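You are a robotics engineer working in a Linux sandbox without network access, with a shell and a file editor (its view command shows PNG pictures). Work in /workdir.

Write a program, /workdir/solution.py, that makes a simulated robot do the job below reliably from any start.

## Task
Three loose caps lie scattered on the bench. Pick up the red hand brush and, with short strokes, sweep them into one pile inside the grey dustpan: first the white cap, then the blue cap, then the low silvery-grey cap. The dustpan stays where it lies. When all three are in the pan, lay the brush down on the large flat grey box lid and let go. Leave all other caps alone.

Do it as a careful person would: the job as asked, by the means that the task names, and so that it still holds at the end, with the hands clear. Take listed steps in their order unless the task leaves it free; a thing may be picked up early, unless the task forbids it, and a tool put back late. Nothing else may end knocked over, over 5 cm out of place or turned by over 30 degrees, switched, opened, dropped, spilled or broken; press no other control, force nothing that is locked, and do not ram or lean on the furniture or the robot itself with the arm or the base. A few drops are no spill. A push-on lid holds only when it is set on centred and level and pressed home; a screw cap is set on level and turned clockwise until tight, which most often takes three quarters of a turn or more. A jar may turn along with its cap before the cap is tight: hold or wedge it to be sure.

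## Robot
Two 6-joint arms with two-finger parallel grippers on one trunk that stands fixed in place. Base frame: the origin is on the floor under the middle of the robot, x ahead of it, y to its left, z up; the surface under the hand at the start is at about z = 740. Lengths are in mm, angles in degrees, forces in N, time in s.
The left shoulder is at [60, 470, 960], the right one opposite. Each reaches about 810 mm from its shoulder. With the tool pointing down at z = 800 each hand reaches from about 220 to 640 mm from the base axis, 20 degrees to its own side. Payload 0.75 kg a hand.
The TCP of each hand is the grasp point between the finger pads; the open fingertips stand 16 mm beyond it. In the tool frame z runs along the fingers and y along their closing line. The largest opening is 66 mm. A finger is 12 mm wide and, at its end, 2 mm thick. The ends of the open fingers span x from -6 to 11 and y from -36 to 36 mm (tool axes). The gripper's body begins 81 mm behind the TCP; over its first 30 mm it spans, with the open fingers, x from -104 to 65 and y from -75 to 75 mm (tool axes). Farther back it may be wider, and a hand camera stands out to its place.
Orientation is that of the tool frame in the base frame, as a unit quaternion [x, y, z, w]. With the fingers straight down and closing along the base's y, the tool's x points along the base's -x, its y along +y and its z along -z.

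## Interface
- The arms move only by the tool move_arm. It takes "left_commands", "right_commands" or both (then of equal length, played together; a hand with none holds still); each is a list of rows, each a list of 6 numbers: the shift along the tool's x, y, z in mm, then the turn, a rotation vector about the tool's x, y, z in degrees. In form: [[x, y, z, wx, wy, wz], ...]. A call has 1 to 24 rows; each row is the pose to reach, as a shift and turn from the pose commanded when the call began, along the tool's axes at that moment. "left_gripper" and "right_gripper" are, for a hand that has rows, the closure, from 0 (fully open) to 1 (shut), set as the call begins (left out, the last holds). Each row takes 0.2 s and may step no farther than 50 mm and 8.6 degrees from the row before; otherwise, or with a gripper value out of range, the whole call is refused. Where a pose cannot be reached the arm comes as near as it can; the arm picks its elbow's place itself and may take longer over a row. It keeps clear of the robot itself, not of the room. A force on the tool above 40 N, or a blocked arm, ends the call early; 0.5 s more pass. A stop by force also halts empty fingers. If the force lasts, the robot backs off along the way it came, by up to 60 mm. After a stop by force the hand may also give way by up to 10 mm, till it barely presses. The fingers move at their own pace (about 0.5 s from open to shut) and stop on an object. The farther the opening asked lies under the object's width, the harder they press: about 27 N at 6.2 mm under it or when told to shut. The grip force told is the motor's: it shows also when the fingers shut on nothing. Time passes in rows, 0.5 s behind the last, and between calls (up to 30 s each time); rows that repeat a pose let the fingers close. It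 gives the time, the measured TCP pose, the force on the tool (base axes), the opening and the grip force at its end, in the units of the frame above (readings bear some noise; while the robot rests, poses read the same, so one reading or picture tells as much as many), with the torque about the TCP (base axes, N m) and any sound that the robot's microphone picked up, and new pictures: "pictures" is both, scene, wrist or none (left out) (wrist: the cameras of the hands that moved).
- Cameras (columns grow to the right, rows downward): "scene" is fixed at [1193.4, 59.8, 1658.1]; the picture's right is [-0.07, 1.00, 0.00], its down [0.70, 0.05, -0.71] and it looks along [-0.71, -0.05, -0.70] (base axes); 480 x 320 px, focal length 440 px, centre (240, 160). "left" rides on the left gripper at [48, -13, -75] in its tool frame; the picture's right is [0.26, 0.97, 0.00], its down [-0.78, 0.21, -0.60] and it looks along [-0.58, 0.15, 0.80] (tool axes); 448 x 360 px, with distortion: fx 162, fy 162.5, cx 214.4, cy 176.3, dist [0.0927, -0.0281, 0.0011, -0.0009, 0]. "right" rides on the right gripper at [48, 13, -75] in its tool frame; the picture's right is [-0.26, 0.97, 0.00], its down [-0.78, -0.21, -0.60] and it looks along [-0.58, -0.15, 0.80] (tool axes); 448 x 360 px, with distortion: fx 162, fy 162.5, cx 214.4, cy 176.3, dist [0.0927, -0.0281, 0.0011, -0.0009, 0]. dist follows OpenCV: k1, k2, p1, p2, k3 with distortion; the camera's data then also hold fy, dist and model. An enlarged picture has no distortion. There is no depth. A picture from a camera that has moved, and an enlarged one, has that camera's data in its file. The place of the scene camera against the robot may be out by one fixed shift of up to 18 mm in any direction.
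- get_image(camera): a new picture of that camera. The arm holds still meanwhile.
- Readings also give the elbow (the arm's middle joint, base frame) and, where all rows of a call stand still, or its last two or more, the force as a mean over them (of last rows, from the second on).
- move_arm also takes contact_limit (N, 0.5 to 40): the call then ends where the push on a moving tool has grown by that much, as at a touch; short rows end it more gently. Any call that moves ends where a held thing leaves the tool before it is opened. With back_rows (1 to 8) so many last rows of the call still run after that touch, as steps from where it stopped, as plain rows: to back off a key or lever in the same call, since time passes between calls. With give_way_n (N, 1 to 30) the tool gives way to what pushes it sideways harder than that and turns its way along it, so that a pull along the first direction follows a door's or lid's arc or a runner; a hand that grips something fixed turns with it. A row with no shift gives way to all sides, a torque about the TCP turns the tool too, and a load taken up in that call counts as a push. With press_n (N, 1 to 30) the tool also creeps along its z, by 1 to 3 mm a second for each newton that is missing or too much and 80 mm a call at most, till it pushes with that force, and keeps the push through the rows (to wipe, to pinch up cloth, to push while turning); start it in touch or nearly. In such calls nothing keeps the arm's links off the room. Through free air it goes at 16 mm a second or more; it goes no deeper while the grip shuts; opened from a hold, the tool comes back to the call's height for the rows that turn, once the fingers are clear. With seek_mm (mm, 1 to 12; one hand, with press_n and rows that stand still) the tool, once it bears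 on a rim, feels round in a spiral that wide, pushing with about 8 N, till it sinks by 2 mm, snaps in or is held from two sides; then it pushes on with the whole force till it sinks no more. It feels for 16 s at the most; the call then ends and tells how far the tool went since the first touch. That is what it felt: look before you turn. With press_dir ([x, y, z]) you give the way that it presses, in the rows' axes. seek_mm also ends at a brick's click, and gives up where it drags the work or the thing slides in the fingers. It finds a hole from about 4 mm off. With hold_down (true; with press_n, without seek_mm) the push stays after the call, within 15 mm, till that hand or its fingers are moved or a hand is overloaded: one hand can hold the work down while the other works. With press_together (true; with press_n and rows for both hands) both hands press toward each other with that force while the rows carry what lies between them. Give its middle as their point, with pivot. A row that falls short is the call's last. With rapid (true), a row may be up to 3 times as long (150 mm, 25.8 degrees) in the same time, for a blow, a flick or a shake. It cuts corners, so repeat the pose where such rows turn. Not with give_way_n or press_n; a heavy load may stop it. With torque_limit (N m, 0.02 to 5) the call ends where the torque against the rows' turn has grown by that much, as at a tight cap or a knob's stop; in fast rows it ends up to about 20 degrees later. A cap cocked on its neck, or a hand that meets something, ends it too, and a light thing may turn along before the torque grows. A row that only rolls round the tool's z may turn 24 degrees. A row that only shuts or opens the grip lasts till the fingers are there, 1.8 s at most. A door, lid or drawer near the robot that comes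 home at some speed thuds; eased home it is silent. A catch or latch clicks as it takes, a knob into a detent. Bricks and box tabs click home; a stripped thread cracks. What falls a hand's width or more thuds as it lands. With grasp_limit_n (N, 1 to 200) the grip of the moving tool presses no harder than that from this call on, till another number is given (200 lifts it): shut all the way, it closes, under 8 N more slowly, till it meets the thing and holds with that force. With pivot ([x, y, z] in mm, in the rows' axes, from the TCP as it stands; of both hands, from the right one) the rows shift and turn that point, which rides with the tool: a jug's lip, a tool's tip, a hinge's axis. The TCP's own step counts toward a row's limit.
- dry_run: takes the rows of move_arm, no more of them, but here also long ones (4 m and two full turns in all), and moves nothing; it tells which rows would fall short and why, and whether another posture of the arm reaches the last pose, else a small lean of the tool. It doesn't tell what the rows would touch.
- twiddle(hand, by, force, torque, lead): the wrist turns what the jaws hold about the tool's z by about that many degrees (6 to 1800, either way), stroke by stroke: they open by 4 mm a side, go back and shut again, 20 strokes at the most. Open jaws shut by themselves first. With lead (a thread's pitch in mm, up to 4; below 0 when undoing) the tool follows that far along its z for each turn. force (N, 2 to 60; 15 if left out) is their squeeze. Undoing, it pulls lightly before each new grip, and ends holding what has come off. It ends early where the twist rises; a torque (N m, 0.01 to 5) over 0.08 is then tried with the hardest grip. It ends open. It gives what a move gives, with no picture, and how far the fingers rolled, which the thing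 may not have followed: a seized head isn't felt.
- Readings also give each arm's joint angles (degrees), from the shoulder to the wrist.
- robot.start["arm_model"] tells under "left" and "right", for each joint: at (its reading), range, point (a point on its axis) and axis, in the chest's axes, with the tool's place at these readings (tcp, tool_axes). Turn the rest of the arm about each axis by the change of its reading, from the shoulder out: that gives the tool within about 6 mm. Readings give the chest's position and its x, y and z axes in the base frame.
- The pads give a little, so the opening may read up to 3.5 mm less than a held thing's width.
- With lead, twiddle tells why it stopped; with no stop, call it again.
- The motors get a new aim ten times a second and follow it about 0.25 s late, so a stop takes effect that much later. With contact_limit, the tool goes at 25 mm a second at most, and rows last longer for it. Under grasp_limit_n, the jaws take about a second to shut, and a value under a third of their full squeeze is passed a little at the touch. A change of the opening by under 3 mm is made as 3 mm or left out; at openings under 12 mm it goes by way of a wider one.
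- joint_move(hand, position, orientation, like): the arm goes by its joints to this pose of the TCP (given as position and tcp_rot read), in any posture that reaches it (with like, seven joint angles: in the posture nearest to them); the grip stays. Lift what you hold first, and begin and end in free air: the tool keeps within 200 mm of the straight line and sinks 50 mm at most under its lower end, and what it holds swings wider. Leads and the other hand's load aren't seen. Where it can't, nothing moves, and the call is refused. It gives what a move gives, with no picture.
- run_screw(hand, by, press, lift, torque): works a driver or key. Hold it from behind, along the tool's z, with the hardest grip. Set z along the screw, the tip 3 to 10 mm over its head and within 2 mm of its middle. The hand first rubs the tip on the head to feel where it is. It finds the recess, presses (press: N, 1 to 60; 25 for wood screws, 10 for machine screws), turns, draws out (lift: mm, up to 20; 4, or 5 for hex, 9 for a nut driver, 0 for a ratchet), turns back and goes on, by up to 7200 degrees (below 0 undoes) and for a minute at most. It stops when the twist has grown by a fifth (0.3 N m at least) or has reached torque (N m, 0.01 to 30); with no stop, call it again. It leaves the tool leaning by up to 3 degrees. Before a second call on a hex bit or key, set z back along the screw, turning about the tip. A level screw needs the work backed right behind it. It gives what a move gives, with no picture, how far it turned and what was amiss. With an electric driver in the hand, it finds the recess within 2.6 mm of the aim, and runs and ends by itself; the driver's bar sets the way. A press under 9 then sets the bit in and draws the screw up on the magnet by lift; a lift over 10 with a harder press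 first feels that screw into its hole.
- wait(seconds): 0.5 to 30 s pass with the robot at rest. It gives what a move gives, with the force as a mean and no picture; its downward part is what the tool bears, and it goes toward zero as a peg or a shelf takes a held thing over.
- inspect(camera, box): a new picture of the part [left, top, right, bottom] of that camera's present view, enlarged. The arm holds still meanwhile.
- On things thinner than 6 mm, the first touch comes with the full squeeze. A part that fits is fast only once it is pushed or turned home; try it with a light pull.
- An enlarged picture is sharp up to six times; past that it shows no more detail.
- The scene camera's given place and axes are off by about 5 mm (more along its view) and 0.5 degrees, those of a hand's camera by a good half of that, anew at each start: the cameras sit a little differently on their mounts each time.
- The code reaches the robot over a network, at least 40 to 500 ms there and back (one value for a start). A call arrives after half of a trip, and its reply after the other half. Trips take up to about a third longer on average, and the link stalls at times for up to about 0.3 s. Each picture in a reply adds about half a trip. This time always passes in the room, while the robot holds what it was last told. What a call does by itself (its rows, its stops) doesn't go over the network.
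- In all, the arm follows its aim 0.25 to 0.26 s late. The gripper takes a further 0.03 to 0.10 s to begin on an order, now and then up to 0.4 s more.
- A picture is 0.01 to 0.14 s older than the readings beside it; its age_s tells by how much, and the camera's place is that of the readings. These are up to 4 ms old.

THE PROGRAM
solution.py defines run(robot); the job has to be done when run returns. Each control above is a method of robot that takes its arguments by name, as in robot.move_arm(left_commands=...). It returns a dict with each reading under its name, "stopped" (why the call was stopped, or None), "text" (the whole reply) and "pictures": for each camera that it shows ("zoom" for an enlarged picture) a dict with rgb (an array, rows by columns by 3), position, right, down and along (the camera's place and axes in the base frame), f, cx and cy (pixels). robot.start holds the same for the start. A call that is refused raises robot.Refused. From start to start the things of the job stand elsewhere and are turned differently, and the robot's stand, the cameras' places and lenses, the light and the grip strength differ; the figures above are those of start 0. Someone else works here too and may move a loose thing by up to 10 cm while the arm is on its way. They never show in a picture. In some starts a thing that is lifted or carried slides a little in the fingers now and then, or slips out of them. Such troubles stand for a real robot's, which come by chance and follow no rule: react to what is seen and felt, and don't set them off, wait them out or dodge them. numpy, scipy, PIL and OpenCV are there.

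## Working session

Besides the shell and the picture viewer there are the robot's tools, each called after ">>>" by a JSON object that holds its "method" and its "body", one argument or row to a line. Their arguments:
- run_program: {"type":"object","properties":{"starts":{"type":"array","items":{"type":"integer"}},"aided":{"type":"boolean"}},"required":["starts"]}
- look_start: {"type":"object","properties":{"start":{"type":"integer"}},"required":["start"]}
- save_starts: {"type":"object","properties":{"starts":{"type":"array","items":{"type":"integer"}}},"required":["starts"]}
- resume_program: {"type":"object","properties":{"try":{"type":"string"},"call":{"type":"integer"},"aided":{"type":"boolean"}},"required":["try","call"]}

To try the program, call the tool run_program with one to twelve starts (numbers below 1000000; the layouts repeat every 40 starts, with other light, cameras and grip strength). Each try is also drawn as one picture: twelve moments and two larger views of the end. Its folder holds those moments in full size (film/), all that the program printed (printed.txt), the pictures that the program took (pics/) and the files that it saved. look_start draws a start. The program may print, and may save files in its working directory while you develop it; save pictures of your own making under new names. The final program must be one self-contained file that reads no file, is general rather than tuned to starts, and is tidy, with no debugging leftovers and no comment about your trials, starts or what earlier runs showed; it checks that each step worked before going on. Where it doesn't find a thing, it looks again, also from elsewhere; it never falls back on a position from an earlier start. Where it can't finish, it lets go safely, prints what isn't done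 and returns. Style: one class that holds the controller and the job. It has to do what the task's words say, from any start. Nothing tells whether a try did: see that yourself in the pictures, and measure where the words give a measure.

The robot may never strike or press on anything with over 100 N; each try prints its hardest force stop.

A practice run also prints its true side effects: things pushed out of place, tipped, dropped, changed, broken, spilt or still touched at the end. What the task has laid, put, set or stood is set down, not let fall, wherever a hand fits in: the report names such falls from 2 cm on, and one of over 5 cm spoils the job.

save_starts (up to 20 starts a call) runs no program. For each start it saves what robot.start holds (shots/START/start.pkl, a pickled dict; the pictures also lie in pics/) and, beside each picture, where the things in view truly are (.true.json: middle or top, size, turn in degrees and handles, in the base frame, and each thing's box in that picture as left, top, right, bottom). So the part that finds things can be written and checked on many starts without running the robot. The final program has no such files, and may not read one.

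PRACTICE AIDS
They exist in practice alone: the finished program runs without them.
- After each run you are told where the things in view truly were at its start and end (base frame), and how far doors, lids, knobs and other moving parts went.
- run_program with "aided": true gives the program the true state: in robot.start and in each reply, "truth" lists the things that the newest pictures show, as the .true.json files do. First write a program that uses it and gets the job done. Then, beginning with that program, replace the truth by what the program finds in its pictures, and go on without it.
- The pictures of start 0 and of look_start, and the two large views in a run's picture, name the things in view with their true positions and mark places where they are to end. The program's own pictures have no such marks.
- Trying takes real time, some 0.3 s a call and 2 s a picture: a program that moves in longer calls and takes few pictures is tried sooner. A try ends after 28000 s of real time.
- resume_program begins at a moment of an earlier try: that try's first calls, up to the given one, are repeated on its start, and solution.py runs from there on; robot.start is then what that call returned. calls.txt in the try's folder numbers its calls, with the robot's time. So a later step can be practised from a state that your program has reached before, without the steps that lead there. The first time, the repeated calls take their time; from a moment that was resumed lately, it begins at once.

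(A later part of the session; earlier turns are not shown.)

```bash
cd /workdir; cat src/a_head.py src/b_move.py
```

```text
"""Sweep three caps into a dustpan with a hand brush, then lay the brush on the box lid.

The hand cameras keep a map of the bench in a Kalman filter, which also learns by how much the
joints differ from their readings. The left hand sweeps: after every stroke it looks at the cap
and plans the rest of the way anew, round the pan if its mouth faces away. The right hand fetches
the brush, brushes far caps within the left hand's reach, and lays the brush on the lid.

Lengths are in mm, angles in radians, poses are 4 x 4 matrices in the base frame. The brush's
frame has its origin on the bristle tips under its middle and x toward its head. The pan's frame
has its origin in the middle of the lip's edge and x into the pan.
"""
from itertools import permutations, product
from types import SimpleNamespace as Record

import cv2
import numpy as np
from scipy.spatial.transform import Rotation

DEG = np.pi / 180
ALL_ROUND = np.arange(0, 360, 4) * DEG

# The arms.
SIDE = {"left": 1.0, "right": -1.0}
UPPER_ARM, UPPER_BEND, FOREARM, HAND = np.hypot(59.55, 300), np.arctan2(59.55, 300), 300.0, 199.7
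REACH, EASY_REACH, LEAST_RADIUS = 596.0, 520.0, 215.0  # of the wrist, from the shoulder
JOINT_LOW = np.array([-170, -100, 8, -100, 12, -162]) * DEG
JOINT_HIGH = np.array([170, 66, 170, 100, 122, 162]) * DEG
JOINT_STOPS = np.array([[-174, -103, 3, -174, -104, -174], [174, 69, 177, 174, 125, 174]]) * DEG
FRICTION = np.array([0.17, 0.58, 0.5, 0.2, 0.22, 0.24]) * DEG  # dead band of each joint
FRICTION_BY_LOAD = np.array([0, 0.075, 0, 0.05, 0.1, 0]) * DEG  # its growth for each N m
SAG = np.array([0, 0.165, 0.09, 0.6, 0.4, 0]) * DEG  # give that the readings show, for each N m
FLEX = np.array([0, -0.03, 0.05, 0.1, 0.7, 0]) * DEG  # give that they don't show
STALL_LOAD, MOST_LOAD = 12.35, 11.9  # N m: under which a shoulder can't rise, and the most it is made to lift
ELBOW_REACH = 576.0  # up to here elbow and wrist can lift the brush without the shoulder
PLATFORM_X, PLATFORM_TOP = 175.0, 833.0  # front and top of the robot's own platform

# The things.
BENCH, BENCH_DEPTH = 740.0, 715.0
CAPS = {"white": 26.0, "blue": 26.0, "grey": 17.0}  # heights, in the order of sweeping
CAP_RADIUS = 29.0
PAN_DEPTH, PAN_HALF, PAN_LIP, PAN_LENGTH = 219.0, 122.5, 46.0, 343.0
LID_HALF, LID_HEIGHT = np.array([159.0, 119.0]), 18.0
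HANDLE_HEIGHT, HANDLE_RADIUS, TUFT_TIP = 63.0, 11.0, 136.0
BRUSH_WEIGHT, BRUSH_MIDDLE = 2.8, (30, 0, 50)  # N, and where it acts
# The ways in which the brush can rest (on its bristles, either side, its back): height, pitch, roll.
RESTS = [(0, 0, 0), (18, 0, 90 * DEG), (18, 0, -90 * DEG), (69, 3.4 * DEG, np.pi)]

# The work.
TRANSIT = 848.0  # the lowest point of a travelling hand or brush stays above this
GRIP_ALONG, GRIP_HEIGHT, GRIP_TILT = -42.0, 61.0, 40 * DEG  # the handle's end then rests under the camera
WIDTH = {"left": 21.5, "right": 35.7}  # of the brush where each hand takes it
EASY_SWEEP = 730.0  # from the shoulder; the right hand pushes a cap toward the left till it is this near
HOVER = 2.0  # of the bristles over the bench
SOFT_GRIP = 10.0  # N: in such a grip the brush swings by its weight
HEAD_ARM = 142 - GRIP_ALONG  # from the fingers to the end of the head
MOST_SLIDE = 10.0  # once the brush has slid this far in the fingers, it is set down and taken anew
DIPPED = 128.0  # the place along the brush of a cap that its tip dips into
RUN_UP, LONGEST = 20.0, 120.0  # of a stroke
LIP_GAP, FLICK_FROM, FLICK_TO = 15.0, -50.0, 16.0  # measured from where the cap meets the lip
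OVER_LIP = -19.5  # a cap whose middle is seen deeper than this has surely mounted the lip
# Ways to hold the brush to a cap: quarter turns from its heading to the stroke, place along it, pitch, roll.
# In the last ones its tip dips into the cap and drags it, for places with no room beside the cap.
HOLDS = np.array([(side, along, pitch * DEG, roll * DEG) for side in (1, -1) for roll in (0, 14, -14, 28, -28)
                  for along, pitch in ((25, 3), (60, 3), (92, 3), (116, 3), (116, 14), (120, 25))]
                 + [(side, along, 5.5 * DEG, 0) for side in (1, -1) for along in (60, 92)]
                 + [(side / 3, DIPPED, pitch * DEG, 0) for side in range(-5, 7) for pitch in (18, 28)])
DRAGS = HOLDS[:, 1] == DIPPED
# Rounds of places to look from: position, heading and tilt in degrees of the left hand, then of the right.
SURVEY = [[((380, 330, 1120), 0, 12, (340, -300, 1120), 0, -5),
           ((500, 330, 1090), 0, 25, (440, -330, 1100), 0, 15),
           ((470, 110, 1040), 0, 20, (380, -380, 1080), 70, 5),
           ((280, 130, 1100), 0, -10, (380, -280, 1000), 90, 20),
           ((340, 170, 1090), 0, -5, (430, -280, 1000), 90, 30),
           ((430, 130, 1000), -90, 30, (380, -330, 1080), -40, 0),
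           ((400, 260, 1060), -75, 12, (330, -540, 1100), -20, 0)],
          [((420, 420, 1090), 60, 10, (400, -200, 1050), 40, 10),
           ((380, 150, 1050), -30, 5, (330, -420, 1150), 0, 0),
           ((280, 90, 1050), -20, -10, (430, -330, 1000), 75, 25),
           ((560, 300, 1050), -60, 20, (520, -380, 1050), 50, 20),
           ((330, 450, 1150), 0, 0, (420, -540, 1100), 0, 20)]]
CELL, LEVELS = 2.5, np.array([0, 18, 26, 34, 42, 50, 58, 66])  # of the map of free room
CORNER, CELLS = np.array([-200.0, -1000.0]), (600, 840)

# The filter's state: six numbers for each entry.
SLOT = {name: slice(6 * i, 6 * i + 6) for i, name in enumerate(
    ["left", "right", "left camera", "right camera", "wobble", "bench", "pan", "lid", "brush", *CAPS])}
JOINT_SPREAD = np.array([1.0, 0.45, 0.45, 2.3, 1.4, 2.0]) * DEG
MOUNT_SPREAD = np.array([2.2, 2.2, 3.5, 0.25 * DEG, 0.25 * DEG, 0.25 * DEG])
WOBBLE_SPREAD = np.array([0.15, 0.08, 0.08, 0.25, 0.2, 0.1]) * DEG


def rot_x(a):
    c, s = np.cos(a), np.sin(a)
    return np.array([[1, 0, 0], [0, c, -s], [0, s, c]])


def rot_y(a):
    c, s = np.cos(a), np.sin(a)
    return np.array([[c, 0, s], [0, 1, 0], [-s, 0, c]])


def rot_z(a):
    c, s = np.cos(a), np.sin(a)
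    return np.array([[c, -s, 0], [s, c, 0], [0, 0, 1]])


def frame(position, axes=np.eye(3)):
    pose = np.eye(4)
    pose[:3, :3], pose[:3, 3] = axes, position
    return pose


def place(state):
    """The pose for x, y, z, yaw, pitch, roll."""
    return frame(state[:3], rot_z(state[3]) @ rot_y(state[4]) @ rot_x(state[5]))


def tool(position, heading, tilt, roll=0.0):
    """A tool pose with the fingers pointing down, and forward along the heading by tilt."""
    return frame(position, rot_z(heading) @ rot_x(roll) @ rot_y(np.pi - tilt))


def shifted(pose, by):
    return frame(pose[:3, 3] + by, pose[:3, :3])


def raised(pose, by):
    return shifted(pose, [0, 0, by])


def tipped(pose, angle):
    return pose @ frame([0, 0, 0], rot_y(angle))


def apply(pose, points):
    return np.asarray(points, float) @ pose[:3, :3].T + pose[:3, 3]


def local(pose, points):
    return (np.asarray(points, float) - pose[:3, 3]) @ pose[:3, :3]


def way(angle):
    return np.array([np.cos(angle), np.sin(angle), 0.0])


def wrap(angle):
    return (angle + np.pi) % (2 * np.pi) - np.pi


def norm(vectors):
    return np.linalg.norm(vectors, axis=-1)


def turn_between(a, b):
    return Rotation.from_matrix(a[:3, :3].T @ b[:3, :3]).as_rotvec()


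def grid(low, high, step, z):
    x, y = np.meshgrid(np.arange(low[0], high[0], step), np.arange(low[1], high[1], step), indexing="ij")
    return np.stack([x, y, np.full_like(x, z)], -1).astype(float)


def shoulder(hand):
    return np.array([60, 470 * SIDE[hand], 960])


def from_shoulder(hand, points):
    return norm((points - shoulder(hand))[..., :2])


def wrist(hand, pose):
    """The place of the wrist as seen from the shoulder."""
    return pose[:3, 3] - HAND * pose[:3, 2] - shoulder(hand)


def links(hand, q):
    """The axes of turret, forearm, wrist and tool, and the places of elbow and wrist."""
    mirror = -SIDE[hand]
    turret = rot_z(mirror * q[0])
    fore = turret @ rot_y(q[1] + q[2])
    rolled = fore @ rot_z(mirror * q[3])
    elbow = turret @ rot_y(q[1] + UPPER_BEND)[:, 2] * UPPER_ARM
    return turret, fore, rolled, rolled @ rot_y(q[4]) @ rot_z(mirror * q[5]), elbow, elbow + FOREARM * fore[:, 2]


def forward(hand, q):
    *_, axes, _, centre = links(hand, q)
    return frame(shoulder(hand) + centre + HAND * axes[:, 2], axes)


def inverse(hand, pose):
    """The joint angles for a pose; beyond reach, those of the stretched arm."""
    mirror, w = -SIDE[hand], wrist(hand, pose)
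    azimuth = np.arctan2(w[1], w[0])
    cosine = np.clip((w @ w - UPPER_ARM ** 2 - FOREARM ** 2) / (2 * UPPER_ARM * FOREARM), -1, 1)
    bend = np.arccos(cosine)
    lean = np.arctan2(norm(w[:2]), w[2]) - np.arctan2(FOREARM * np.sin(bend), UPPER_ARM + FOREARM * cosine)
    rest = (rot_z(azimuth) @ rot_y(lean + bend)).T @ pose[:3, :3]
    return np.array([mirror * azimuth, lean - UPPER_BEND, bend + UPPER_BEND,
                     mirror * np.arctan2(rest[1, 2], rest[0, 2]), np.arccos(np.clip(rest[2, 2], -1, 1)),
                     mirror * np.arctan2(rest[2, 1], -rest[2, 0])])


def gravity(hand, q):
    """The torque of the arm's weight about each joint, in N m."""
    turret, fore, rolled, axes, elbow, centre = links(hand, q)
    masses = np.array([0.8, 0.8, 0.9])
    places = np.array([0.6 * elbow, elbow + 150 * fore[:, 2], centre + axes @ [-15, 0, 85]])
    joints = [(turret[:, 2], 0, 0), (turret[:, 1], 0, 0), (turret[:, 1], elbow, 1),
              (-SIDE[hand] * fore[:, 2], elbow, 2), (rolled[:, 1], centre, 2), (-SIDE[hand] * axes[:, 2], centre, 2)]
    levers = [(axis, masses[first:] @ (places[first:] - pivot)) for axis, pivot, first in joints]
    return 9.81e-3 * np.array([axis[1] * lever[0] - axis[0] * lever[1] for axis, lever in levers])


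def shoulder_load(hand, pose, grip, x=0.0, y=0.0):
    """The torque, in N m, with which the shoulder bears arm and brush when the pose is shifted by x and y."""
    wx, wy, wz = wrist(hand, pose).tolist()
    radius = np.maximum(np.hypot(x + wx, y + wy), 1)
    elbow = UPPER_ARM * np.cos(np.arccos(np.minimum(np.hypot(radius, wz) / 605.8, 1)) + np.arctan2(wz, radius))
    weight, moment = 12.75, 8.83 * pose[:3, :3] @ [-15, 0, 85]
    if grip is not None:
        weight += BRUSH_WEIGHT
        moment = moment + BRUSH_WEIGHT * pose[:3, :3] @ (local(grip, BRUSH_MIDDLE) + [0, 0, HAND])
    outward = (float(moment[0]) * (x + wx) + float(moment[1]) * (y + wy)) / radius
    return (8.63 * elbow + weight * radius + outward) / 1000


def platform_gap(point):
    """How far a point 55 mm behind the fingers is from where the robot's platform stops the hand."""
    return point[0] - PLATFORM_X - np.sqrt(np.maximum(0, 68 ** 2 - np.maximum(0, point[2] - PLATFORM_TOP) ** 2))


def reachable(hand, pose, grip=None, load=MOST_LOAD):
    """Whether the hand can go to a pose and back, with the brush if a grip is given."""
    w, q, corners = wrist(hand, pose), inverse(hand, pose), apply(pose, [(-104, 60, -81), (-104, -60, -81)])
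    return bool(norm(w) <= REACH and norm(w[:2]) >= LEAST_RADIUS and (q > JOINT_LOW).all() and (q < JOINT_HIGH).all()
                and platform_gap(pose[:3, 3] - 55 * pose[:3, 2]) > 0 and shoulder_load(hand, pose, grip) < load
                and ((corners[:, 0] > PLATFORM_X + 20) | (corners[:, 2] > PLATFORM_TOP + 12)).all())


def well_within_reach(hand, brush, grip, margin):
    """Whether the hand can hold the brush by this grip even if it stands this far off the given pose."""
    return all(reachable(hand, shifted(brush @ grip, margin * way(a * DEG)), grip) for a in range(0, 360, 90))


def with_wrist(hand, pose, reach, z):
    """The pose, shifted so that the wrist is this far from the shoulder and this high above it."""
    w = wrist(hand, pose)
    return shifted(pose, [*(w[:2] * (np.sqrt(max(reach ** 2 - z ** 2, 1e4)) / norm(w[:2]) - 1)), z - w[2]])


def lifted(hand, pose, by):
    """The pose, raised; by a stretched arm on an arc about the shoulder, the elbow opening a little."""
    w = wrist(hand, pose)
    reach = min(norm(w + [0, 0, by]), 570) if norm(w) < EASY_REACH else min(norm(w) + by / 30, REACH + 5)
    return with_wrist(hand, pose, reach, w[2] + by)


def unloading(hand, start):
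    """Poses by which elbow and wrist lift the brush and turn it aside, so that a stalled shoulder can rise."""
    q, w = inverse(hand, start), wrist(hand, start)
    path = [shifted(start, links(hand, [*q[:2], bend, *q[3:]])[-1] - w)
            for bend in np.linspace(q[2], min(q[2], UPPER_BEND + 32 * DEG), 5)[1:]]
    centre, axes = shoulder(hand) + wrist(hand, path[-1]), start[:3, :3]
    pitch = max(0, 75 - path[-1][2, 3] + start[2, 3]) / 3.8 * DEG
    aside = wrap(np.arctan2(-axes[0, 1], axes[1, 1]) - np.arctan2(w[1], w[0]))
    turns = [axes @ rot_y(-part) for part in np.linspace(0, pitch, 5)[1:]]
    turns += [rot_z(part) @ turns[-1] for part in np.linspace(0, np.copysign(80 * DEG, aside) - aside, 11)[1:]]
    return path + [frame(centre + HAND * turn[:, 2], turn) for turn in turns]


def draw_in(hand, start, goal):
    """Poses by which a stretched arm first raises its shoulder and only then bends its elbow.

    If it did both at once, the joints' friction would read as a force great enough to stop it.
    """
    last, path = inverse(hand, goal), [start]
    while inverse(hand, path[-1])[1] > last[1] - 0.5 * DEG and len(path) < 13:
        path.append(lifted(hand, start, 32 * len(path)))
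    corner = inverse(hand, path[-1])
    count = int(np.ceil(norm(path[-1][:3, 3] - goal[:3, 3]) / 38))
    return path[1:] + [forward(hand, q) for q in np.linspace(corner, last, count + 1)[1:]]


def straight(start, end, mm, degrees, least=1):
    """Poses along the straight line, without its start, in steps of at most mm and degrees."""
    shift, turn = end[:3, 3] - start[:3, 3], turn_between(start, end)
    count = int(np.ceil(max(1, least, norm(shift) / mm, norm(turn) / DEG / degrees)))
    return [frame(start[:3, 3] + t * shift, start[:3, :3] @ Rotation.from_rotvec(t * turn).as_matrix())
            for t in np.arange(1, count + 1) / count]


def swing(hand, start, end):
    """Poses along an arc round the shoulder, on which the hand never turns through its stop."""
    def split(pose):
        w = wrist(hand, pose)
        azimuth, heading = np.arctan2(w[1], w[0]), np.arctan2(-pose[0, 1], pose[1, 1])
        return np.array([norm(w[:2]), azimuth, w[2], wrap(heading - azimuth)]), rot_z(-heading) @ pose[:3, :3]

    def at(t):
        radius, azimuth, z, heading = a + t * (b - a)
        axes = rot_z(azimuth + heading) @ lean_a @ Rotation.from_rotvec(t * turn).as_matrix()
        return frame(shoulder(hand) + radius * way(azimuth) + [0, 0, z] + HAND * axes[:, 2], axes)

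    (a, lean_a), (b, lean_b) = split(start), split(end)
    turn = turn_between(lean_a, lean_b)
    coarse = [at(t) for t in np.linspace(0, 1, 7)]
    pace = max(max(norm(q[:3, 3] - p[:3, 3]) / 42, norm(turn_between(p, q)) / DEG / 7.3)
               for p, q in zip(coarse, coarse[1:]))
    count = max(1, int(np.ceil(6 * pace)))
< truncated lines 312-367 >
...- 1)))


def level_at(z):
    """The index of the map of free room that holds for a point at this height, with a margin."""
    return np.maximum(np.searchsorted(LEVELS, z - BENCH - 5, "right") - 1, 0)


def crowding(room):
    """The price of passing something this close."""
    return np.where(room < 2, np.inf, 2.5 * (np.maximum(0, 26 - room) / 18) ** 2)


def free_mask(hand, holding, shape, middle):
    """The part of a hand camera's picture that its own fingers and the brush don't hide."""
    if holding:
        corners = [(-240, -5), (5, -5), (-42, 95), (-42, 122), (-240, 130)]
    else:
        corners = [(-240, -5), (240, -5), (240, 212), (55, 143), (40, 160), (55, 260), (-85, 260), (-45, 140),
                   (-45, 113), (-240, 113)]
    polygon = np.array([(middle + SIDE[hand] * column, row) for column, row in corners], np.int32)
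    mask = cv2.fillPoly(np.zeros(shape, np.uint8), [polygon], 1)
    mask[:2], mask[:, :2], mask[:, -2:] = 0, 0, 0
    return mask


def project(lens, camera, points):
    """The pixels of points; far outside the picture for those behind or beside the camera."""
    seen = local(camera, points)
    x, y = np.moveaxis(seen[..., :2] / np.maximum(seen[..., 2:], 1e-3), -1, 0)
    k1, k2, p1, p2, k3 = lens.dist
    r2 = np.minimum(x * x + y * y, 3.2)
    gain = 1 + r2 * (k1 + r2 * (k2 + r2 * k3))
    x, y = np.clip(x, -3, 3), np.clip(y, -3, 3)
    bent = [x * gain + 2 * p1 * x * y + p2 * (r2 + 2 * x * x), y * gain + p1 * (r2 + 2 * y * y) + 2 * p2 * x * y]
    return np.stack(bent, -1) * lens.focal + lens.centre


def sample(image, pixels):
    """The picture's values at an array of pixels, rows by columns by 2."""
    return cv2.remap(image, pixels.astype(np.float32), None, cv2.INTER_LINEAR, borderMode=cv2.BORDER_REPLICATE)


def grazed(vertices, direction, eye):
    """The two vertices on the outline of a convex prism, each with its outward direction."""
    side = np.cross(direction, vertices.mean(0) - eye)
    side /= norm(side)
    bearing = ((vertices - eye) @ side) / ((vertices - eye) @ np.cross(side, direction))
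    return (vertices[bearing.argmax()], side), (vertices[bearing.argmin()], -side)


def brush_edges(eye):
    angles = np.arange(0, 360, 20) * DEG
    round_ = HANDLE_RADIUS * np.column_stack([0 * angles, np.cos(angles), np.sin(angles)]) + [0, 0, HANDLE_HEIGHT]
    block = np.array(list(product([0], [-17.5, 17.5], [52, 64])))
    axis, edges, bare = np.array([1.0, 0, 0]), [], eye[2] > 52 - 0.8 * abs(eye[1])
    for section, first, last, count in ((round_, -125, -40, 10), (block, -15, 100, 12)):
        edges += [(p + first * axis, p + last * axis, out, count) for p, out in grazed(section, axis, eye)
                  if eye[2] > 20 or section is round_ or (p[1] * eye[1] > 1500 and out[2] > 0)]
    butt = np.array([(-142, 0, HANDLE_HEIGHT), *(round_ - 132 * axis)])
    for end, sign in ((butt, -1), (block * [1, 0.7, 1] + 141 * axis, 1))[:1 + bare]:
        across = np.cross(axis, end.mean(0) - eye)
        across /= norm(across)
        p, out = max(grazed(end, across, eye), key=lambda found: sign * found[1][0])
        p = p - across * ((p - end.mean(0)) @ across)
        edges.append((p - 3 * across, p + 3 * across, out, 5))
    return edges


def pan_edges(eye):
    edges = [((0, -116, 0.5), (0, 116, 0.5), (1, 0, 0), 24), ((PAN_LIP, -108, 5), (PAN_LIP, 108, 5), (-1, 0, 0), 22)]
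    if eye[0] < 170:
        edges.append(((216, -100, 3), (216, 100, 3), (1, 0, 0), 10))
    if eye[0] > 270:
        edges.append(((219, -112, 0), (219, 112, 0), (-1, 0, 0), 10))
    for side in (1, -1):
        edges.append(((4, 121 * side, 2), (30, 121 * side, 4), (0, -side, 0), 6))
        if eye[1] * side < 60:
            edges.append(((70, 120 * side, 3), (190, 120 * side, 3), (0, side, 0), 6))
        if eye[1] * side > 180:
            edges.append(((70, 122 * side, 0), (210, 122 * side, 0), (0, -side, 0), 6))
    return edges


def lid_edges(_eye):
    edges = []
    for axis, side in product((0, 1), (1, -1)):
        out, along = side * np.eye(3)[axis], np.eye(3)[1 - axis] * (LID_HALF[1 - axis] - 20)
        middle = out * (LID_HALF[axis] - 1) + [0, 0, LID_HEIGHT - 1]
        edges.append((middle - along, middle + along, out, 14))
    return edges


def bench_edges(_eye):
    return [((15, 0, 0), (650, 0, 0), (0, 1, 0), 36), ((0, -15, 0), (0, -1000, 0), (-1, 0, 0), 44)]


# For an eye at a place in the thing's frame: its edges as start, end, way to the darker (for the
# brush: less red) side and number of samples. The bench's origin is its near left corner.
EDGES = {"brush": brush_edges, "pan": pan_edges, "lid": lid_edges, "bench": bench_edges}


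def edge_samples(name, eye):
    """Points on a thing's edges, with the edge's direction and the way to its darker side at each."""
    edges = EDGES[name](eye)
    counts = [edge[3] for edge in edges]
    along = np.array([np.subtract(end, start) for start, end, _, _ in edges], float)
    return (np.concatenate([np.linspace(start, end, count) for start, end, _, count in edges]),
            np.repeat(along / norm(along)[:, None], counts, 0), np.repeat([edge[2] for edge in edges], counts, 0))


def ring_response(image, free, step):
    """How well the edges of a plan view agree with a cap's circle round each place, up to 1."""
    image = cv2.GaussianBlur(image, (0, 0), 0.6)
    gx, gy = np.gradient(image, axis=0), np.gradient(image, axis=1)
    xx, yy, xy = (gx * gx).mean(-1), (gy * gy).mean(-1), (gx * gy).mean(-1)
    weight = free / (xx + yy + 0.012 ** 2)
    offsets = grid((-36, -36), (37, 37), step, 0)
    ring = np.exp(-0.5 * ((norm(offsets) - CAP_RADIUS + 0.5) / 2) ** 2)
    ring, twice = ring / ring.sum(), 2 * np.arctan2(offsets[..., 1], offsets[..., 0])
    return sum(cv2.filter2D((part * weight).astype(np.float32), -1, ring * wave, borderType=cv2.BORDER_CONSTANT)
               for part, wave in ((xx - yy, np.cos(twice)), (2 * xy, np.sin(twice))))


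def peaks(score, least, apart, most):
    """The indices of the best local maxima above least."""
    found = np.argwhere((score >= cv2.dilate(score, np.ones((2 * apart + 1,) * 2))) & (score > least))
    return sorted(map(tuple, found), key=lambda index: -score[index])[:most]


class Sweeper:
    """The controller and the job. InterruptedError ends a step that went wrong, RuntimeError the job."""

    def __init__(self, robot):
        self.robot, self.reply = robot, robot.start
        self.state = np.zeros(6 * len(SLOT))
        self.cov = np.zeros((len(self.state),) * 2)
        self.found, self.lens = set(), {}
        self.sent, self.bias = {}, {}  # the pose last commanded, and what each joint has fallen short of it
        for hand in SIDE:
            self.reset(hand, 0, JOINT_SPREAD)
            self.reset(hand + " camera", 0, MOUNT_SPREAD)
            self.rebase(hand)
        self.reset("wobble", 0, WOBBLE_SPREAD)
        self.holder, self.grip = None, None  # the hand with the brush, and its pose in the brush's frame
        self.seats = []  # how each picture showed the brush in the left hand
        self.pan_age, self.route, self.stroke = 0, None, None
        self.doubts, self.stuck = np.zeros(len(HOLDS)), set()  # each hold's added price; hands that found no stroke
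        self.slack = 0  # mm taken off the brush's margins where they leave no way
        self.swept, self.laid = [], False

    # ---------------------------------------------------------------- moving

    def reading(self, hand):
        return frame(self.reply[hand + "_position"], Rotation.from_quat(self.reply[hand + "_tcp_rot"]).as_matrix())

    def opening(self, hand):
        return self.reply[hand + "_gripper_width"]

    def pose(self, hand):
        """Where the tool truly is."""
        q = inverse(hand, self.reading(hand))
        return forward(hand, q + self.state[SLOT[hand]] + FLEX * gravity(hand, q))

    def rebase(self, hand):
        """At the start and after a stop, the command is the pose that holds the arm where it is."""
        q = inverse(hand, self.reading(hand))
        self.sent[hand], self.bias[hand] = forward(hand, q - 0.75 * SAG * gravity(hand, q)), np.zeros(6)

    def anchor(self, hand):
        """After a row that fell short the command is unknown; a small move by the joints gives a known one."""
        pose = raised(forward(hand, np.clip(inverse(hand, self.reading(hand)), JOINT_LOW, JOINT_HIGH)), 15)
        try:
            self.reply = self.robot.joint_move(hand=hand, position=pose[:3, 3].tolist(),
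                                               orientation=Rotation.from_matrix(pose[:3, :3]).as_quat().tolist(),
                                               like=self.reply[hand + "_joint angles"])
        except self.robot.Refused:
            return
        if self.reply["stopped"]:
            self.rebase(hand)
        else:
            self.sent[hand] = pose

    def play(self, paths, pictures=False, **options):
        """Command these poses, one to a row."""
        count = max(map(len, paths.values()))
        paths = {hand: path + path[-1:] * (count - len(path)) for hand, path in paths.items()}
        for first in range(0, count, 24):
            call = dict(options)
            for hand, path in paths.items():
                start, part = self.sent[hand], path[first:first + 24]
                call[hand + "_commands"] = [[*local(start, pose[:3, 3]).tolist(),
                                             *(turn_between(start, pose) / DEG).tolist()] for pose in part]
            if pictures and first + 24 >= count:
                call["pictures"] = "wrist"
            self.reply = self.robot.move_arm(**call)
            stopped, short = self.reply["stopped"], "out of reach" in self.reply["text"]
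            for hand, path in paths.items():
                self.sent[hand] = path[first:first + 24][-1]
                if stopped or short:
                    self.rebase(hand)
                if short:
                    self.anchor(hand)
            if self.holder and self.opening(self.holder) < 8:
                self.note_fall()
                raise InterruptedError("the brush left the hand")
            if stopped or short:
                raise InterruptedError(stopped or "a pose was out of reach")

    def move(self, paths, touching=False, **options):
        """Take the tools through these true poses, leading each joint by its sag and friction."""
        mm, degrees = (149, 25) if options.get("rapid") else (49, 8.5)
        rows, ends = {}, {}
        for hand, path in paths.items():
            q, bias = inverse(hand, self.reading(hand)), self.bias[hand]
            load = gravity(hand, q)
            band = FRICTION + FRICTION_BY_LOAD * abs(load)
            pull = np.clip((inverse(hand, self.sent[hand]) + SAG * load + bias - q) / band, -1, 1)
            rows[hand] = [self.sent[hand]]
            for pose in path:
                aim = np.clip(inverse(hand, pose), JOINT_LOW - 2 * DEG, JOINT_HIGH + 2 * DEG)
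                load = gravity(hand, aim)
                aim -= self.state[SLOT[hand]] + FLEX * load
                pull = np.clip(pull + (aim - q) / (0.08 * DEG), -1, 1)
                if len(rows[hand]) == 1:
                    tensed = forward(hand, q - SAG * gravity(hand, q) - bias + 0.9 * pull * band)
                    rows[hand] += straight(rows[hand][-1], tensed, mm, degrees)
                led = np.clip(aim - SAG * load - bias + pull * (FRICTION + FRICTION_BY_LOAD * abs(load)), *JOINT_STOPS)
                spare = STALL_LOAD - shoulder_load(hand, pose, self.grip if self.holder == hand else None)
                slowed = 1 if options.get("rapid") else (q[1] - aim[1]) / DEG / max(0.8, 2.6 * spare)
                rows[hand] += straight(rows[hand][-1], forward(hand, led), mm, degrees, slowed)
                q = aim
            ends[hand] = q, abs(pull) > 0.99
        self.play({hand: poses[1:] for hand, poses in rows.items()}, **options)
        for hand, (aim, sliding) in ends.items():
            miss = inverse(hand, self.reading(hand)) - aim
            if not touching and abs(miss).max() < 2.5 * DEG:
                self.bias[hand] = np.clip(self.bias[hand] + 0.5 * sliding * np.clip(miss, -0.01, 0.01), -0.02, 0.02)

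    def relax(self, hand):
        """Take the strain out of the arm, so that it stays where it is when the fingers let go."""
        q = inverse(hand, self.reading(hand))
        self.play({hand: straight(self.sent[hand], forward(hand, q - SAG * gravity(hand, q)), 12, 3)}, pictures=True)

    def set_grip(self, hand, opening, force=200, pictures=False):
        closure = {hand + "_gripper": float(1 - opening / 66)}
        self.play({hand: [self.sent[hand]] * 3}, pictures, grasp_limit_n=force, **closure)

    def aloft(self, hand, pose):
        """The pose, raised so far that hand and brush pass over everything on the bench."""
        points = np.array([(0, 36, 16), (0, -36, 16), (65, 0, -70), (30, 75, -81), (30, -75, -81)], float)
        if self.holder == hand:
            points = np.vstack([points, local(self.grip, body_points(self.grip, 0)[:, :3])])
        return lifted(hand, pose, max(0, TRANSIT - apply(pose, points)[:, 2].min()))

    def descent(self, hand, pose):
        """Poses from high over a pose down to it, the last steps short."""
        top = self.aloft(hand, pose)[2, 3] - pose[2, 3]
        return [lifted(hand, pose, z) for z in (130, 100, 70, 44, 24, 10) if z < top] + [pose]

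    def flight(self, hand, target):
        """Poses that lead straight up, and then over to high above the target."""
        start, end = self.pose(hand), self.aloft(hand, target)
        heavy = self.holder == hand and shoulder_load(hand, start, self.grip) > MOST_LOAD + 0.1
        first = unloading(hand, start) if heavy and norm(wrist(hand, start)) < ELBOW_REACH + 14 else []
        start = first[-1] if first else start
        top = self.aloft(hand, start)
        rise, near, far = top[2, 3] - start[2, 3], wrist(hand, end), wrist(hand, top)
        if norm(wrist(hand, start)) > EASY_REACH and norm(near) < norm(far) + 3:
            top = with_wrist(hand, top, max(norm(near) - 3, EASY_REACH), max(near[2], far[2]))
            lift = draw_in(hand, start, top)
        elif rise > 15:
            lift = [lifted(hand, start, by) for by in np.linspace(0, rise, int(rise / 36) + 2)[1:]] + [top]
        else:
            lift = []
        return first + lift + [self.aloft(hand, pose) for pose in swing(hand, top, end)]

    def fly(self, hand, target, **options):
        """Fly to high above the target, once the other hand is out of the way."""
        self.rest("left" if hand == "right" else "right")
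        self.move({hand: self.flight(hand, target)}, **options)

    def rest(self, hand):
        target = tool([330, 540 * SIDE[hand], 1100], 20 * DEG * SIDE[hand], 0)
        if norm(self.pose(hand)[:3, 3] - target[:3, 3]) > 60:
            self.move({hand: self.flight(hand, target)})
```

```bash
cd /workdir; cat src/f_job.py
```

```text
    # ---------------------------------------------------------------- handling the brush

    def note_fall(self):
        """The brush is no longer in the hand; the map keeps only a rough idea of where it went."""
        self.note_brush(self.pose(self.holder) @ np.linalg.inv(self.grip), BENCH)
        self.found.discard("brush")

    def note_brush(self, pose, z):
        self.guess("brush", [*pose[:2, 3], z, np.arctan2(pose[1, 0], pose[0, 0]), 0, 0])
        self.holder = None

    def footprint(self):
        """The level frame on the bench or lid under the brush's handle, with x toward its head."""
        *_, z, yaw, _, roll = self.state[SLOT["brush"]]
        z -= min(RESTS, key=lambda rest: abs(rest[2] - roll))[0]
        x, y, _ = apply(self.pose_of("brush"), (0, 0, HANDLE_HEIGHT))
        return frame([x, y, BENCH if z < BENCH + 9 else z], rot_z(yaw))

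    def clasp(self, hand, grip, width, opening=66, force=200, run_in=0):
        """Shut the fingers on the brush where it is at least this wide, from this pose over its footprint."""
        if self.opening(hand) < 60:
            self.set_grip(hand, 66)
        in_place = self.check_brush(hand)
        self.found.discard("brush")
        if not in_place:
            raise InterruptedError("the brush isn't where it was")
        target = self.footprint() @ grip
        ready = target @ frame([0, 0, -run_in])
        self.fly(hand, ready, **{hand + "_gripper": 1 - opening / 66})
        self.move({hand: self.descent(hand, ready) + straight(ready, target, 10, 5)})
        self.set_grip(hand, 0, force)
        if not width - 7 < self.opening(hand) < 42:
            self.set_grip(hand, 66)
            raise InterruptedError("the grip missed the brush")
        return target

    def take(self, hand, grip):
        """Pick the standing brush up: with the left hand by its handle, with the right by its head."""
        target = self.clasp(hand, raised(eased(hand, grip), 3), WIDTH[hand])
        if self.opening(hand) < WIDTH[hand] - 0.8:  # the brush lies behind the pads, where it can roll
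            self.set_grip(hand, WIDTH[hand] + 18)
            self.move({hand: [raised(target, 6)]})
            self.set_grip(hand, 0)
        self.holder, self.grip, self.seats = hand, grip, [(0, 0)]
        if grip[2, 1]:  # the brush follows a sideways lean of the pads by half
            self.grip = frame(grip[:3, 3], rot_x(-np.arctan(grip[2, 1] / grip[1, 1]) / 2) @ grip[:3, :3])
        self.loosen(hand, 2 * WOBBLE_SPREAD)
        self.move({hand: self.flight(hand, target)})
        if hand == "left":
            self.settle()

    def settle(self):
        """Ease the left hand's grip for a moment, so that the head sinks till the butt rests under the camera."""
        self.set_grip("left", 0, SOFT_GRIP)
        self.play({"left": [self.sent["left"]] * 2}, pictures=True, grasp_limit_n=200, left_gripper=1.0)
        self.seats = []
        self.note_seat(self.view_of("left"))

    def touch_down(self, hand, target):
        """Lower the brush step by step, in a soft grip that lets it swing level, till the bench bears it.

        The hand then stays behind. The right hand also feels the push; the left one's camera sees the head lift.
        """
        watched = hand == "left"
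        height, pitch, lags, forces = 11 + watched * self.seat()[1], 0, [], []
        self.move({hand: self.descent(hand, lifted(hand, target, 2 * height + 8))}, touching=True)
        self.set_grip(hand, 0, SOFT_GRIP)
        while height > -25 and pitch > -2 * DEG:
            pose = lifted(hand, target, height)
            self.move({hand: [pose] * 2}, touching=True, pictures=watched)
            if watched:
                self.seats = []
                self.note_seat(self.view_of(hand))
                pitch = self.seat()[0] - np.arcsin((self.pose(hand) @ np.linalg.inv(self.grip))[2, 0])
            lags.append(self.pose(hand)[2, 3] - pose[2, 3])
            forces.append(self.reply[hand + "_wrist_force"][2])
            if pitch < 3 * DEG and lags[-1] - min(lags[0], 0) > (4.5 if lags[-1] > lags[-2:][0] + 3 else 9):
                break
            if not watched and forces[-1] > max(np.median(forces), 2) + 5:
                break
            height -= np.clip(140 * pitch, 5, 12)
        if pitch < -2 * DEG:
            self.move({hand: [lifted(hand, self.pose(hand), min(-30 * pitch, 4))]}, touching=True)

    def put(self, pose):
        """Stand the brush on its bristles in this pose, and let go."""
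        hand, target = self.holder, pose @ eased(self.holder, self.grip)
        self.fly(hand, target)
        self.touch_down(hand, target)
        self.let_go(pose, by_head=hand == "right")

    def red_column(self, hand):
        """The column in which the newest picture shows the brush, just beyond the fingertips."""
        weights = (self.view_of(hand).red[70:150] > 0.25).sum(0) + 1e-6
        return np.average(np.arange(len(weights)), weights=weights)

    def let_go(self, pose, opening=66, run_out=0, by_head=False):
        """Open the fingers on the brush, which stands in this pose, and lift the hand off it.

        If the head follows a finger as it opens, the brush is toppling; that finger pushes it back upright.
        """
        hand, width = self.holder, self.opening(self.holder)
        self.relax(hand)
        self.note_brush(pose, pose[2, 3])
        held = self.red_column(hand)
        for _ in range(4):
            self.set_grip(hand, width + 5)
            self.set_grip(hand, opening, pictures=by_head)
            lean = self.red_column(hand) - held if by_head else 0
            if abs(lean) < 16:
                break
            self.move({hand: [self.pose(hand) @ frame([0, -5 * np.sign(lean), 0])] * 2}, touching=True)
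        if run_out:
            self.move({hand: [self.pose(hand) @ frame([0, 0, -run_out])]})
        self.move({hand: self.flight(hand, self.pose(hand))})
        self.found.add("brush")

    def get_brush(self, hand):
        """Bring the brush into this hand for sweeping, well seated."""
        if self.holder == "left" and self.seat()[0] < -4 * DEG:
            self.settle()
        if self.holder == hand == "left" and (self.seat()[1] > MOST_SLIDE or abs(self.seat()[0]) > 12 * DEG):
            self.put_aside()
        for _ in range(5):
            if self.holder == hand and self.grip is GRIP[hand]:
                return
            if not self.holder:
                self.stand_brush()
            if not self.holder and self.can_take(hand, GRIP[hand]):
                self.take(hand, GRIP[hand])
            else:
                self.hand_to(hand, [GRIP[hand]])
        raise InterruptedError(f"the brush didn't come into the {hand} hand")

    def put_aside(self):
        brush = self.pose(self.holder) @ np.linalg.inv(self.grip)
        spot = self.free_spot([(self.holder, self.grip)], brush)
        if spot is not None:
            self.put(spot)

    def can_take(self, hand, grip, opening=66):
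        brush, body = self.footprint(), body_points(grip, opening)[-6:]
        points = apply(brush, body[:, :3])
        room = self.terrain().room[level_at(points[:, 2]), cells_at(points)] - body[:, 3]
        return room.min() > 0 and well_within_reach(hand, brush, grip, 5)

    def stand_brush(self):
        """Make sure that the brush is on the map and stands on its bristles."""
        rolled = False
        for _ in range(7):
            if not self.known("brush"):
                self.find_brush()
            roll = self.state[SLOT["brush"]][5]
            if not roll:
                return
            rolled = roll != np.pi and not rolled and self.roll_over(np.sign(roll))
            if not rolled:
                self.hang_and_lay()
        raise RuntimeError("the brush doesn't stay on its bristles")

    def roll_over(self, side):
        """Roll the brush from its side onto its back where it lies, if a hand has room for that."""
        for along, tilt, hand, facing in product((-80, -112), (0, 15, -15), SIDE, (1, -1)):
            grips = rolling(along, side, facing, tilt * DEG)
            path = [self.footprint() @ grip for grip in grips]
            turns = np.ptp([inverse(hand, pose) for pose in path], axis=0)
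            if turns.max() < 150 * DEG and all(self.can_take(hand, grip, 44) for grip in grips[::7]):
                self.clasp(hand, grips[0], WIDTH["left"], opening=44, run_in=25)
                self.holder, self.grip = hand, pinch(along, HANDLE_HEIGHT, facing, tilt * DEG, -side * 135 * DEG)
                try:
                    self.move({hand: path}, touching=True)
                finally:
                    if self.holder:
                        self.let_go(self.footprint(), 44, run_out=30)
                self.found.discard("brush")
                return True
        return False

    def plan_laying(self):
        """A hand, its pinch on the lying brush's handle and on the hanging brush, a spot, and the way down to it."""
        roll = self.state[SLOT["brush"]][5]
        side, flip = round(np.sin(roll)), -1 if roll else 1
        z, height, last_tilt = (15, 22, 20) if side else (13 if roll else HANDLE_HEIGHT - 3, HANDLE_HEIGHT + 4, 45)
        near = self.footprint() @ frame([0, 0, 0], rot_z(np.pi * (flip < 0)))
        for lean, along, hand, facing in product((0, 25, -25, 40, -40), (-112, -80, -128), SIDE, (1, -1)):
            grips = [pinch(along, z + abs(lean) / 7, facing, tilt * DEG, lean * DEG)
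                     for tilt in (0, 20, 35, 48, -20, -35, -50)]
            grip = next((grip for grip in grips if self.can_take(hand, grip, 34)), None)
            if grip is None:
                continue
            arc = [(rot_y(pitch) @ [along - TUFT_TIP, 0, height], tilt)
                   for pitch, tilt in np.linspace((68, 45), (0, last_tilt), 16) * DEG]
            laying = [pinch(TUFT_TIP + at[0], at[2], flip * facing, tilt) for at, tilt in arc]
            uses = [rolling(-80, -side, f, 0)[::7] for f in (1, -1)] if side else [[GRIP[hand]], [HEAD_GRIPS[0]]]
            for use in uses:
                spot = self.free_spot([(hand, pose) for pose in laying[::15] + use], near, 80 if side else 40)
                if spot is not None:
                    return Record(hand=hand, grip=grip, hanging=pinch(along, HANDLE_HEIGHT, flip * facing, 90 * DEG),
                                  upright=pinch(along, z, facing, 0), spot=spot, opening=44 if side else 66,
                                  path=[spot @ pose for pose in laying])
        raise RuntimeError("no hand reaches the brush")

    def hang_and_lay(self):
        """Lift the brush by its handle, so that it hangs, and lay it down where there is room.

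        From its back or its bristles it comes onto its bristles, from its side onto the other side.
        """
        plan = self.plan_laying()
        hand = plan.hand
        start = self.clasp(hand, plan.grip, WIDTH["left"], 44, SOFT_GRIP, run_in=25 * abs(plan.grip[2, 1]))
        self.holder, self.grip = hand, plan.hanging
        upright = self.footprint() @ plan.upright

        def carry():
            reach = np.clip(norm(wrist(hand, start)), 380, 480)
            self.move({hand: self.flight(hand, with_wrist(hand, upright, reach, 0))})
            self.set_grip(hand, 0)
            self.fly(hand, plan.path[0])
            self.move({hand: self.descent(hand, plan.path[0]) + plan.path}, touching=True)
            self.let_go(plan.spot, plan.opening)

        self.persist(carry, lambda: not self.holder, 4)
        self.found.discard("brush")

    def hand_to(self, hand, grips):
        """Stand the brush where this hand can take it by one of these grips."""
        if self.holder:
            brush, givers = self.pose(self.holder) @ np.linalg.inv(self.grip), [(self.holder, self.grip)]
        else:
            brush, givers = self.pose_of("brush"), [("left", GRIP["left"]), *(("right", grip) for grip in HEAD_GRIPS)]
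            givers = [giver for giver in givers if self.can_take(*giver)]
        for giver, grip in product(givers[:6], grips[:6]):
            spot = self.free_spot([giver, (hand, grip)], brush)
            if spot is not None:
                if not self.holder:
                    self.take(*giver)
                self.put(spot)
                return
        if self.holder:
            raise RuntimeError(f"the brush can't be brought within reach of the {hand} hand")
        self.hang_and_lay()

    def lid_spot(self, grip):
        """The pose nearest the lid's middle in which the right hand can stand the brush by this grip."""
        lid, options = self.pose_of("lid"), []
        for x, y, heading in product(range(-60, 61, 15), range(-45, 46, 15), np.arange(0, 360, 15) * DEG):
            pose = frame([x, y, LID_HEIGHT], rot_z(heading))
            margin = (LID_HALF - abs(apply(pose, [(-142, 0, 0), (-25, 0, 0), (142, 0, 0)])[:, :2])).min(1)
            if margin[1:].min() > 8:
                options.append((np.hypot(x, y) + 0.6 * max(0, 20 - margin[0]), lid @ pose))
        for _, pose in sorted(options, key=lambda option: option[0]):
            if well_within_reach("right", pose, grip, 8):
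                return pose
        return None

    def find_lid(self):
        points, tried = list(product(np.linspace(-159, 159, 4), (-119, 0, 119), [LID_HEIGHT + 3])), []
        for _ in range(3):
            view = self.look("right", apply(self.pose_of("lid"), points), tried=tried)
            if view is not None and view.seen["lid"]:
                return
        self.found.discard("lid")
        self.survey()

    def lay_brush(self):
        """One step toward having the brush on the lid; sets laid once it is seen there."""
        if self.holder == "right" and self.lid_spot(self.grip) is not None:
            self.put(self.lid_spot(self.grip))
            return
        if not self.holder:
            if not self.known("brush") or local(self.pose_of("lid"), self.spot_of("brush"))[2] > 9:
                self.laid = self.brush_on_lid()
                if self.laid:
                    return
            self.stand_brush()
            self.find_lid()
            grips = [grip for grip in HEAD_GRIPS if self.can_take("right", grip)][:10]
            prices = [np.inf if spot is None else 3 * rank + norm((spot[:3, 3] - self.spot_of("lid"))[:2])
                      for rank, spot in enumerate(map(self.lid_spot, grips))]
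            if np.isfinite(prices).any():
                self.take("right", grips[np.argmin(prices)])
                return
        self.hand_to("right", [grip for grip in HEAD_GRIPS if self.lid_spot(grip) is not None])

    def brush_on_lid(self):
        self.find_brush()
        self.find_lid()
        points = local(self.pose_of("lid"), apply(self.pose_of("brush"), [(-25, 0, 57), (125, 0, 57)]))
        return bool((abs(points[:, :2]) < LID_HALF).all())

    # ---------------------------------------------------------------- sweeping

    def stroke_pose(self, name, stroke, at, seat=(0, 0)):
        """The tool's pose when a stroke has carried the cap this far."""
        cap, (pitch, slide) = stroke.start * [1, 1, 0] + at * way(stroke.direction), seat
        brush = shifted(brush_at_cap(stroke.direction, stroke.hold, CAPS[name]), cap)
        tip = apply(brush, (TUFT_TIP, 0, 0))
        floor = 3.0 * (self.in_pan(apply(brush, (stroke.hold[1], 0, 0)), 10) or self.edge_room(tip) < 0)
        return raised(tipped(brush @ self.grip, -pitch), HOVER + floor + slide)

    def sweep_stroke(self, name, stroke):
        """One stroke. The lip catches a slow cap, so the cap is set before it and then flicked over."""
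        hand, length, flick = self.holder, stroke.length, stroke.mounts and stroke.gap < LIP_GAP + 10
        if stroke.mounts:
            slant = np.cos(stroke.direction - self.state[SLOT["pan"]][3])
            length = stroke.gap + FLICK_TO / slant if flick else stroke.gap - LIP_GAP
        self.fly(hand, self.stroke_pose(name, stroke, -stroke.run_up, self.seat()), pictures=True)
        self.note_seat(self.view_of(hand))
        if self.seat()[1] > MOST_SLIDE + 3:
            return
        steps = np.linspace(-stroke.run_up, length + 7 * stroke.drags, int(np.ceil((length + stroke.run_up) / 22)) + 1)
        push = [self.stroke_pose(name, stroke, at, self.seat()) for at in steps]
        back = self.stroke_pose(name, stroke, length - 10 * (not stroke.drags), self.seat())
        if flick:
            self.move({hand: self.descent(hand, push[0])}, touching=True)
        self.guess(name, [*(stroke.start + length * way(stroke.direction)), 0, 0, 0])
        self.stroke = stroke
        if flick:
            self.move({hand: push[-1:]}, touching=True, rapid=True)
        else:
            self.move({hand: self.descent(hand, push[0]) + push + [push[-1], raised(back, 4)]}, touching=True)

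    def sweep_step(self):
        """Look at the next cap and give it one stroke; it counts as swept while it is seen in the pile."""
        name = next(name for name in CAPS if name not in self.swept)
        margin = {"left": np.inf, None: 55, "right": 0}[self.holder]
        hand = "right" if self.for_right_hand(name, 0 if "left" in self.stuck else margin) else "left"
        hand = "left" if "right" in self.stuck else hand
        self.get_brush(hand)
        self.find_cap(name)
        if self.pan_age > 5:
            self.find_pan("left")
            self.find_cap(name)
        if self.stroke:
            self.learn(self.stroke, self.spot_of(name))
        self.stroke = None
        if hand == "right" and not self.for_right_hand(name, 0):
            return
        self.get_brush(hand)
        stroke = self.next_stroke(name)
        if stroke:
            self.stuck.clear()
            self.sweep_stroke(name, stroke)
        elif np.isfinite(self.pile_price(self.spot_of(name))):
            self.swept = [cap for cap in self.swept if self.in_pan(self.spot_of(cap), PAN_LIP)] + [name]
            self.slack = 0
        elif hand == "left" and not self.for_right_hand(name, 0) and self.slack < 6:
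            self.slack, self.route, self.pan_age = self.slack + 3, None, np.inf
        else:
            self.stuck.add(hand)
            if len(self.stuck) > self.for_right_hand(name, 0):
                raise RuntimeError(f"the brush can't take the {name} cap to the pan's mouth")

    def for_right_hand(self, name, margin):
        cap = self.spot_of(name)
        return from_shoulder("left", cap) > EASY_SWEEP + margin and from_shoulder("right", cap) < EASY_SWEEP + 30

    # ---------------------------------------------------------------- the job

    def persist(self, step, done, tries):
        """Repeat a step till done; a step that was interrupted is taken up from the state it left."""
        mishaps = 0
        for _ in range(tries):
            try:
                step()
            except InterruptedError as mishap:
                print("trying again:", mishap)
                mishaps += 1
                if mishaps > 8:
                    break
            if done():
                return
        raise RuntimeError("too many tries")

    def withdraw(self):
        """Set down the brush if a hand still has it, and take both hands away."""
        if self.holder:
            self.put_aside()
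        for hand in SIDE:
            self.rest(hand)

    def work(self):
        try:
            self.persist(self.survey, lambda: len(self.found) >= len(EDGES) + len(CAPS), 2)
            for count in range(len(CAPS)):
                self.persist(self.sweep_step, lambda: len(self.swept) > count, 60)
            self.persist(self.lay_brush, lambda: self.laid, 14)
        except (RuntimeError, ValueError, self.robot.Refused) as trouble:
            undone = [f"the {name} cap isn't in the pan" for name in CAPS if name not in self.swept]
            print(f"stopping: {trouble}; not done:", ", ".join(undone + ["the brush isn't on the lid"]))
        for _ in range(3):
            try:
                return self.withdraw()
            except (InterruptedError, self.robot.Refused) as trouble:
                print("the hands haven't withdrawn yet:", trouble)


def run(robot):
    Sweeper(robot).work()
```

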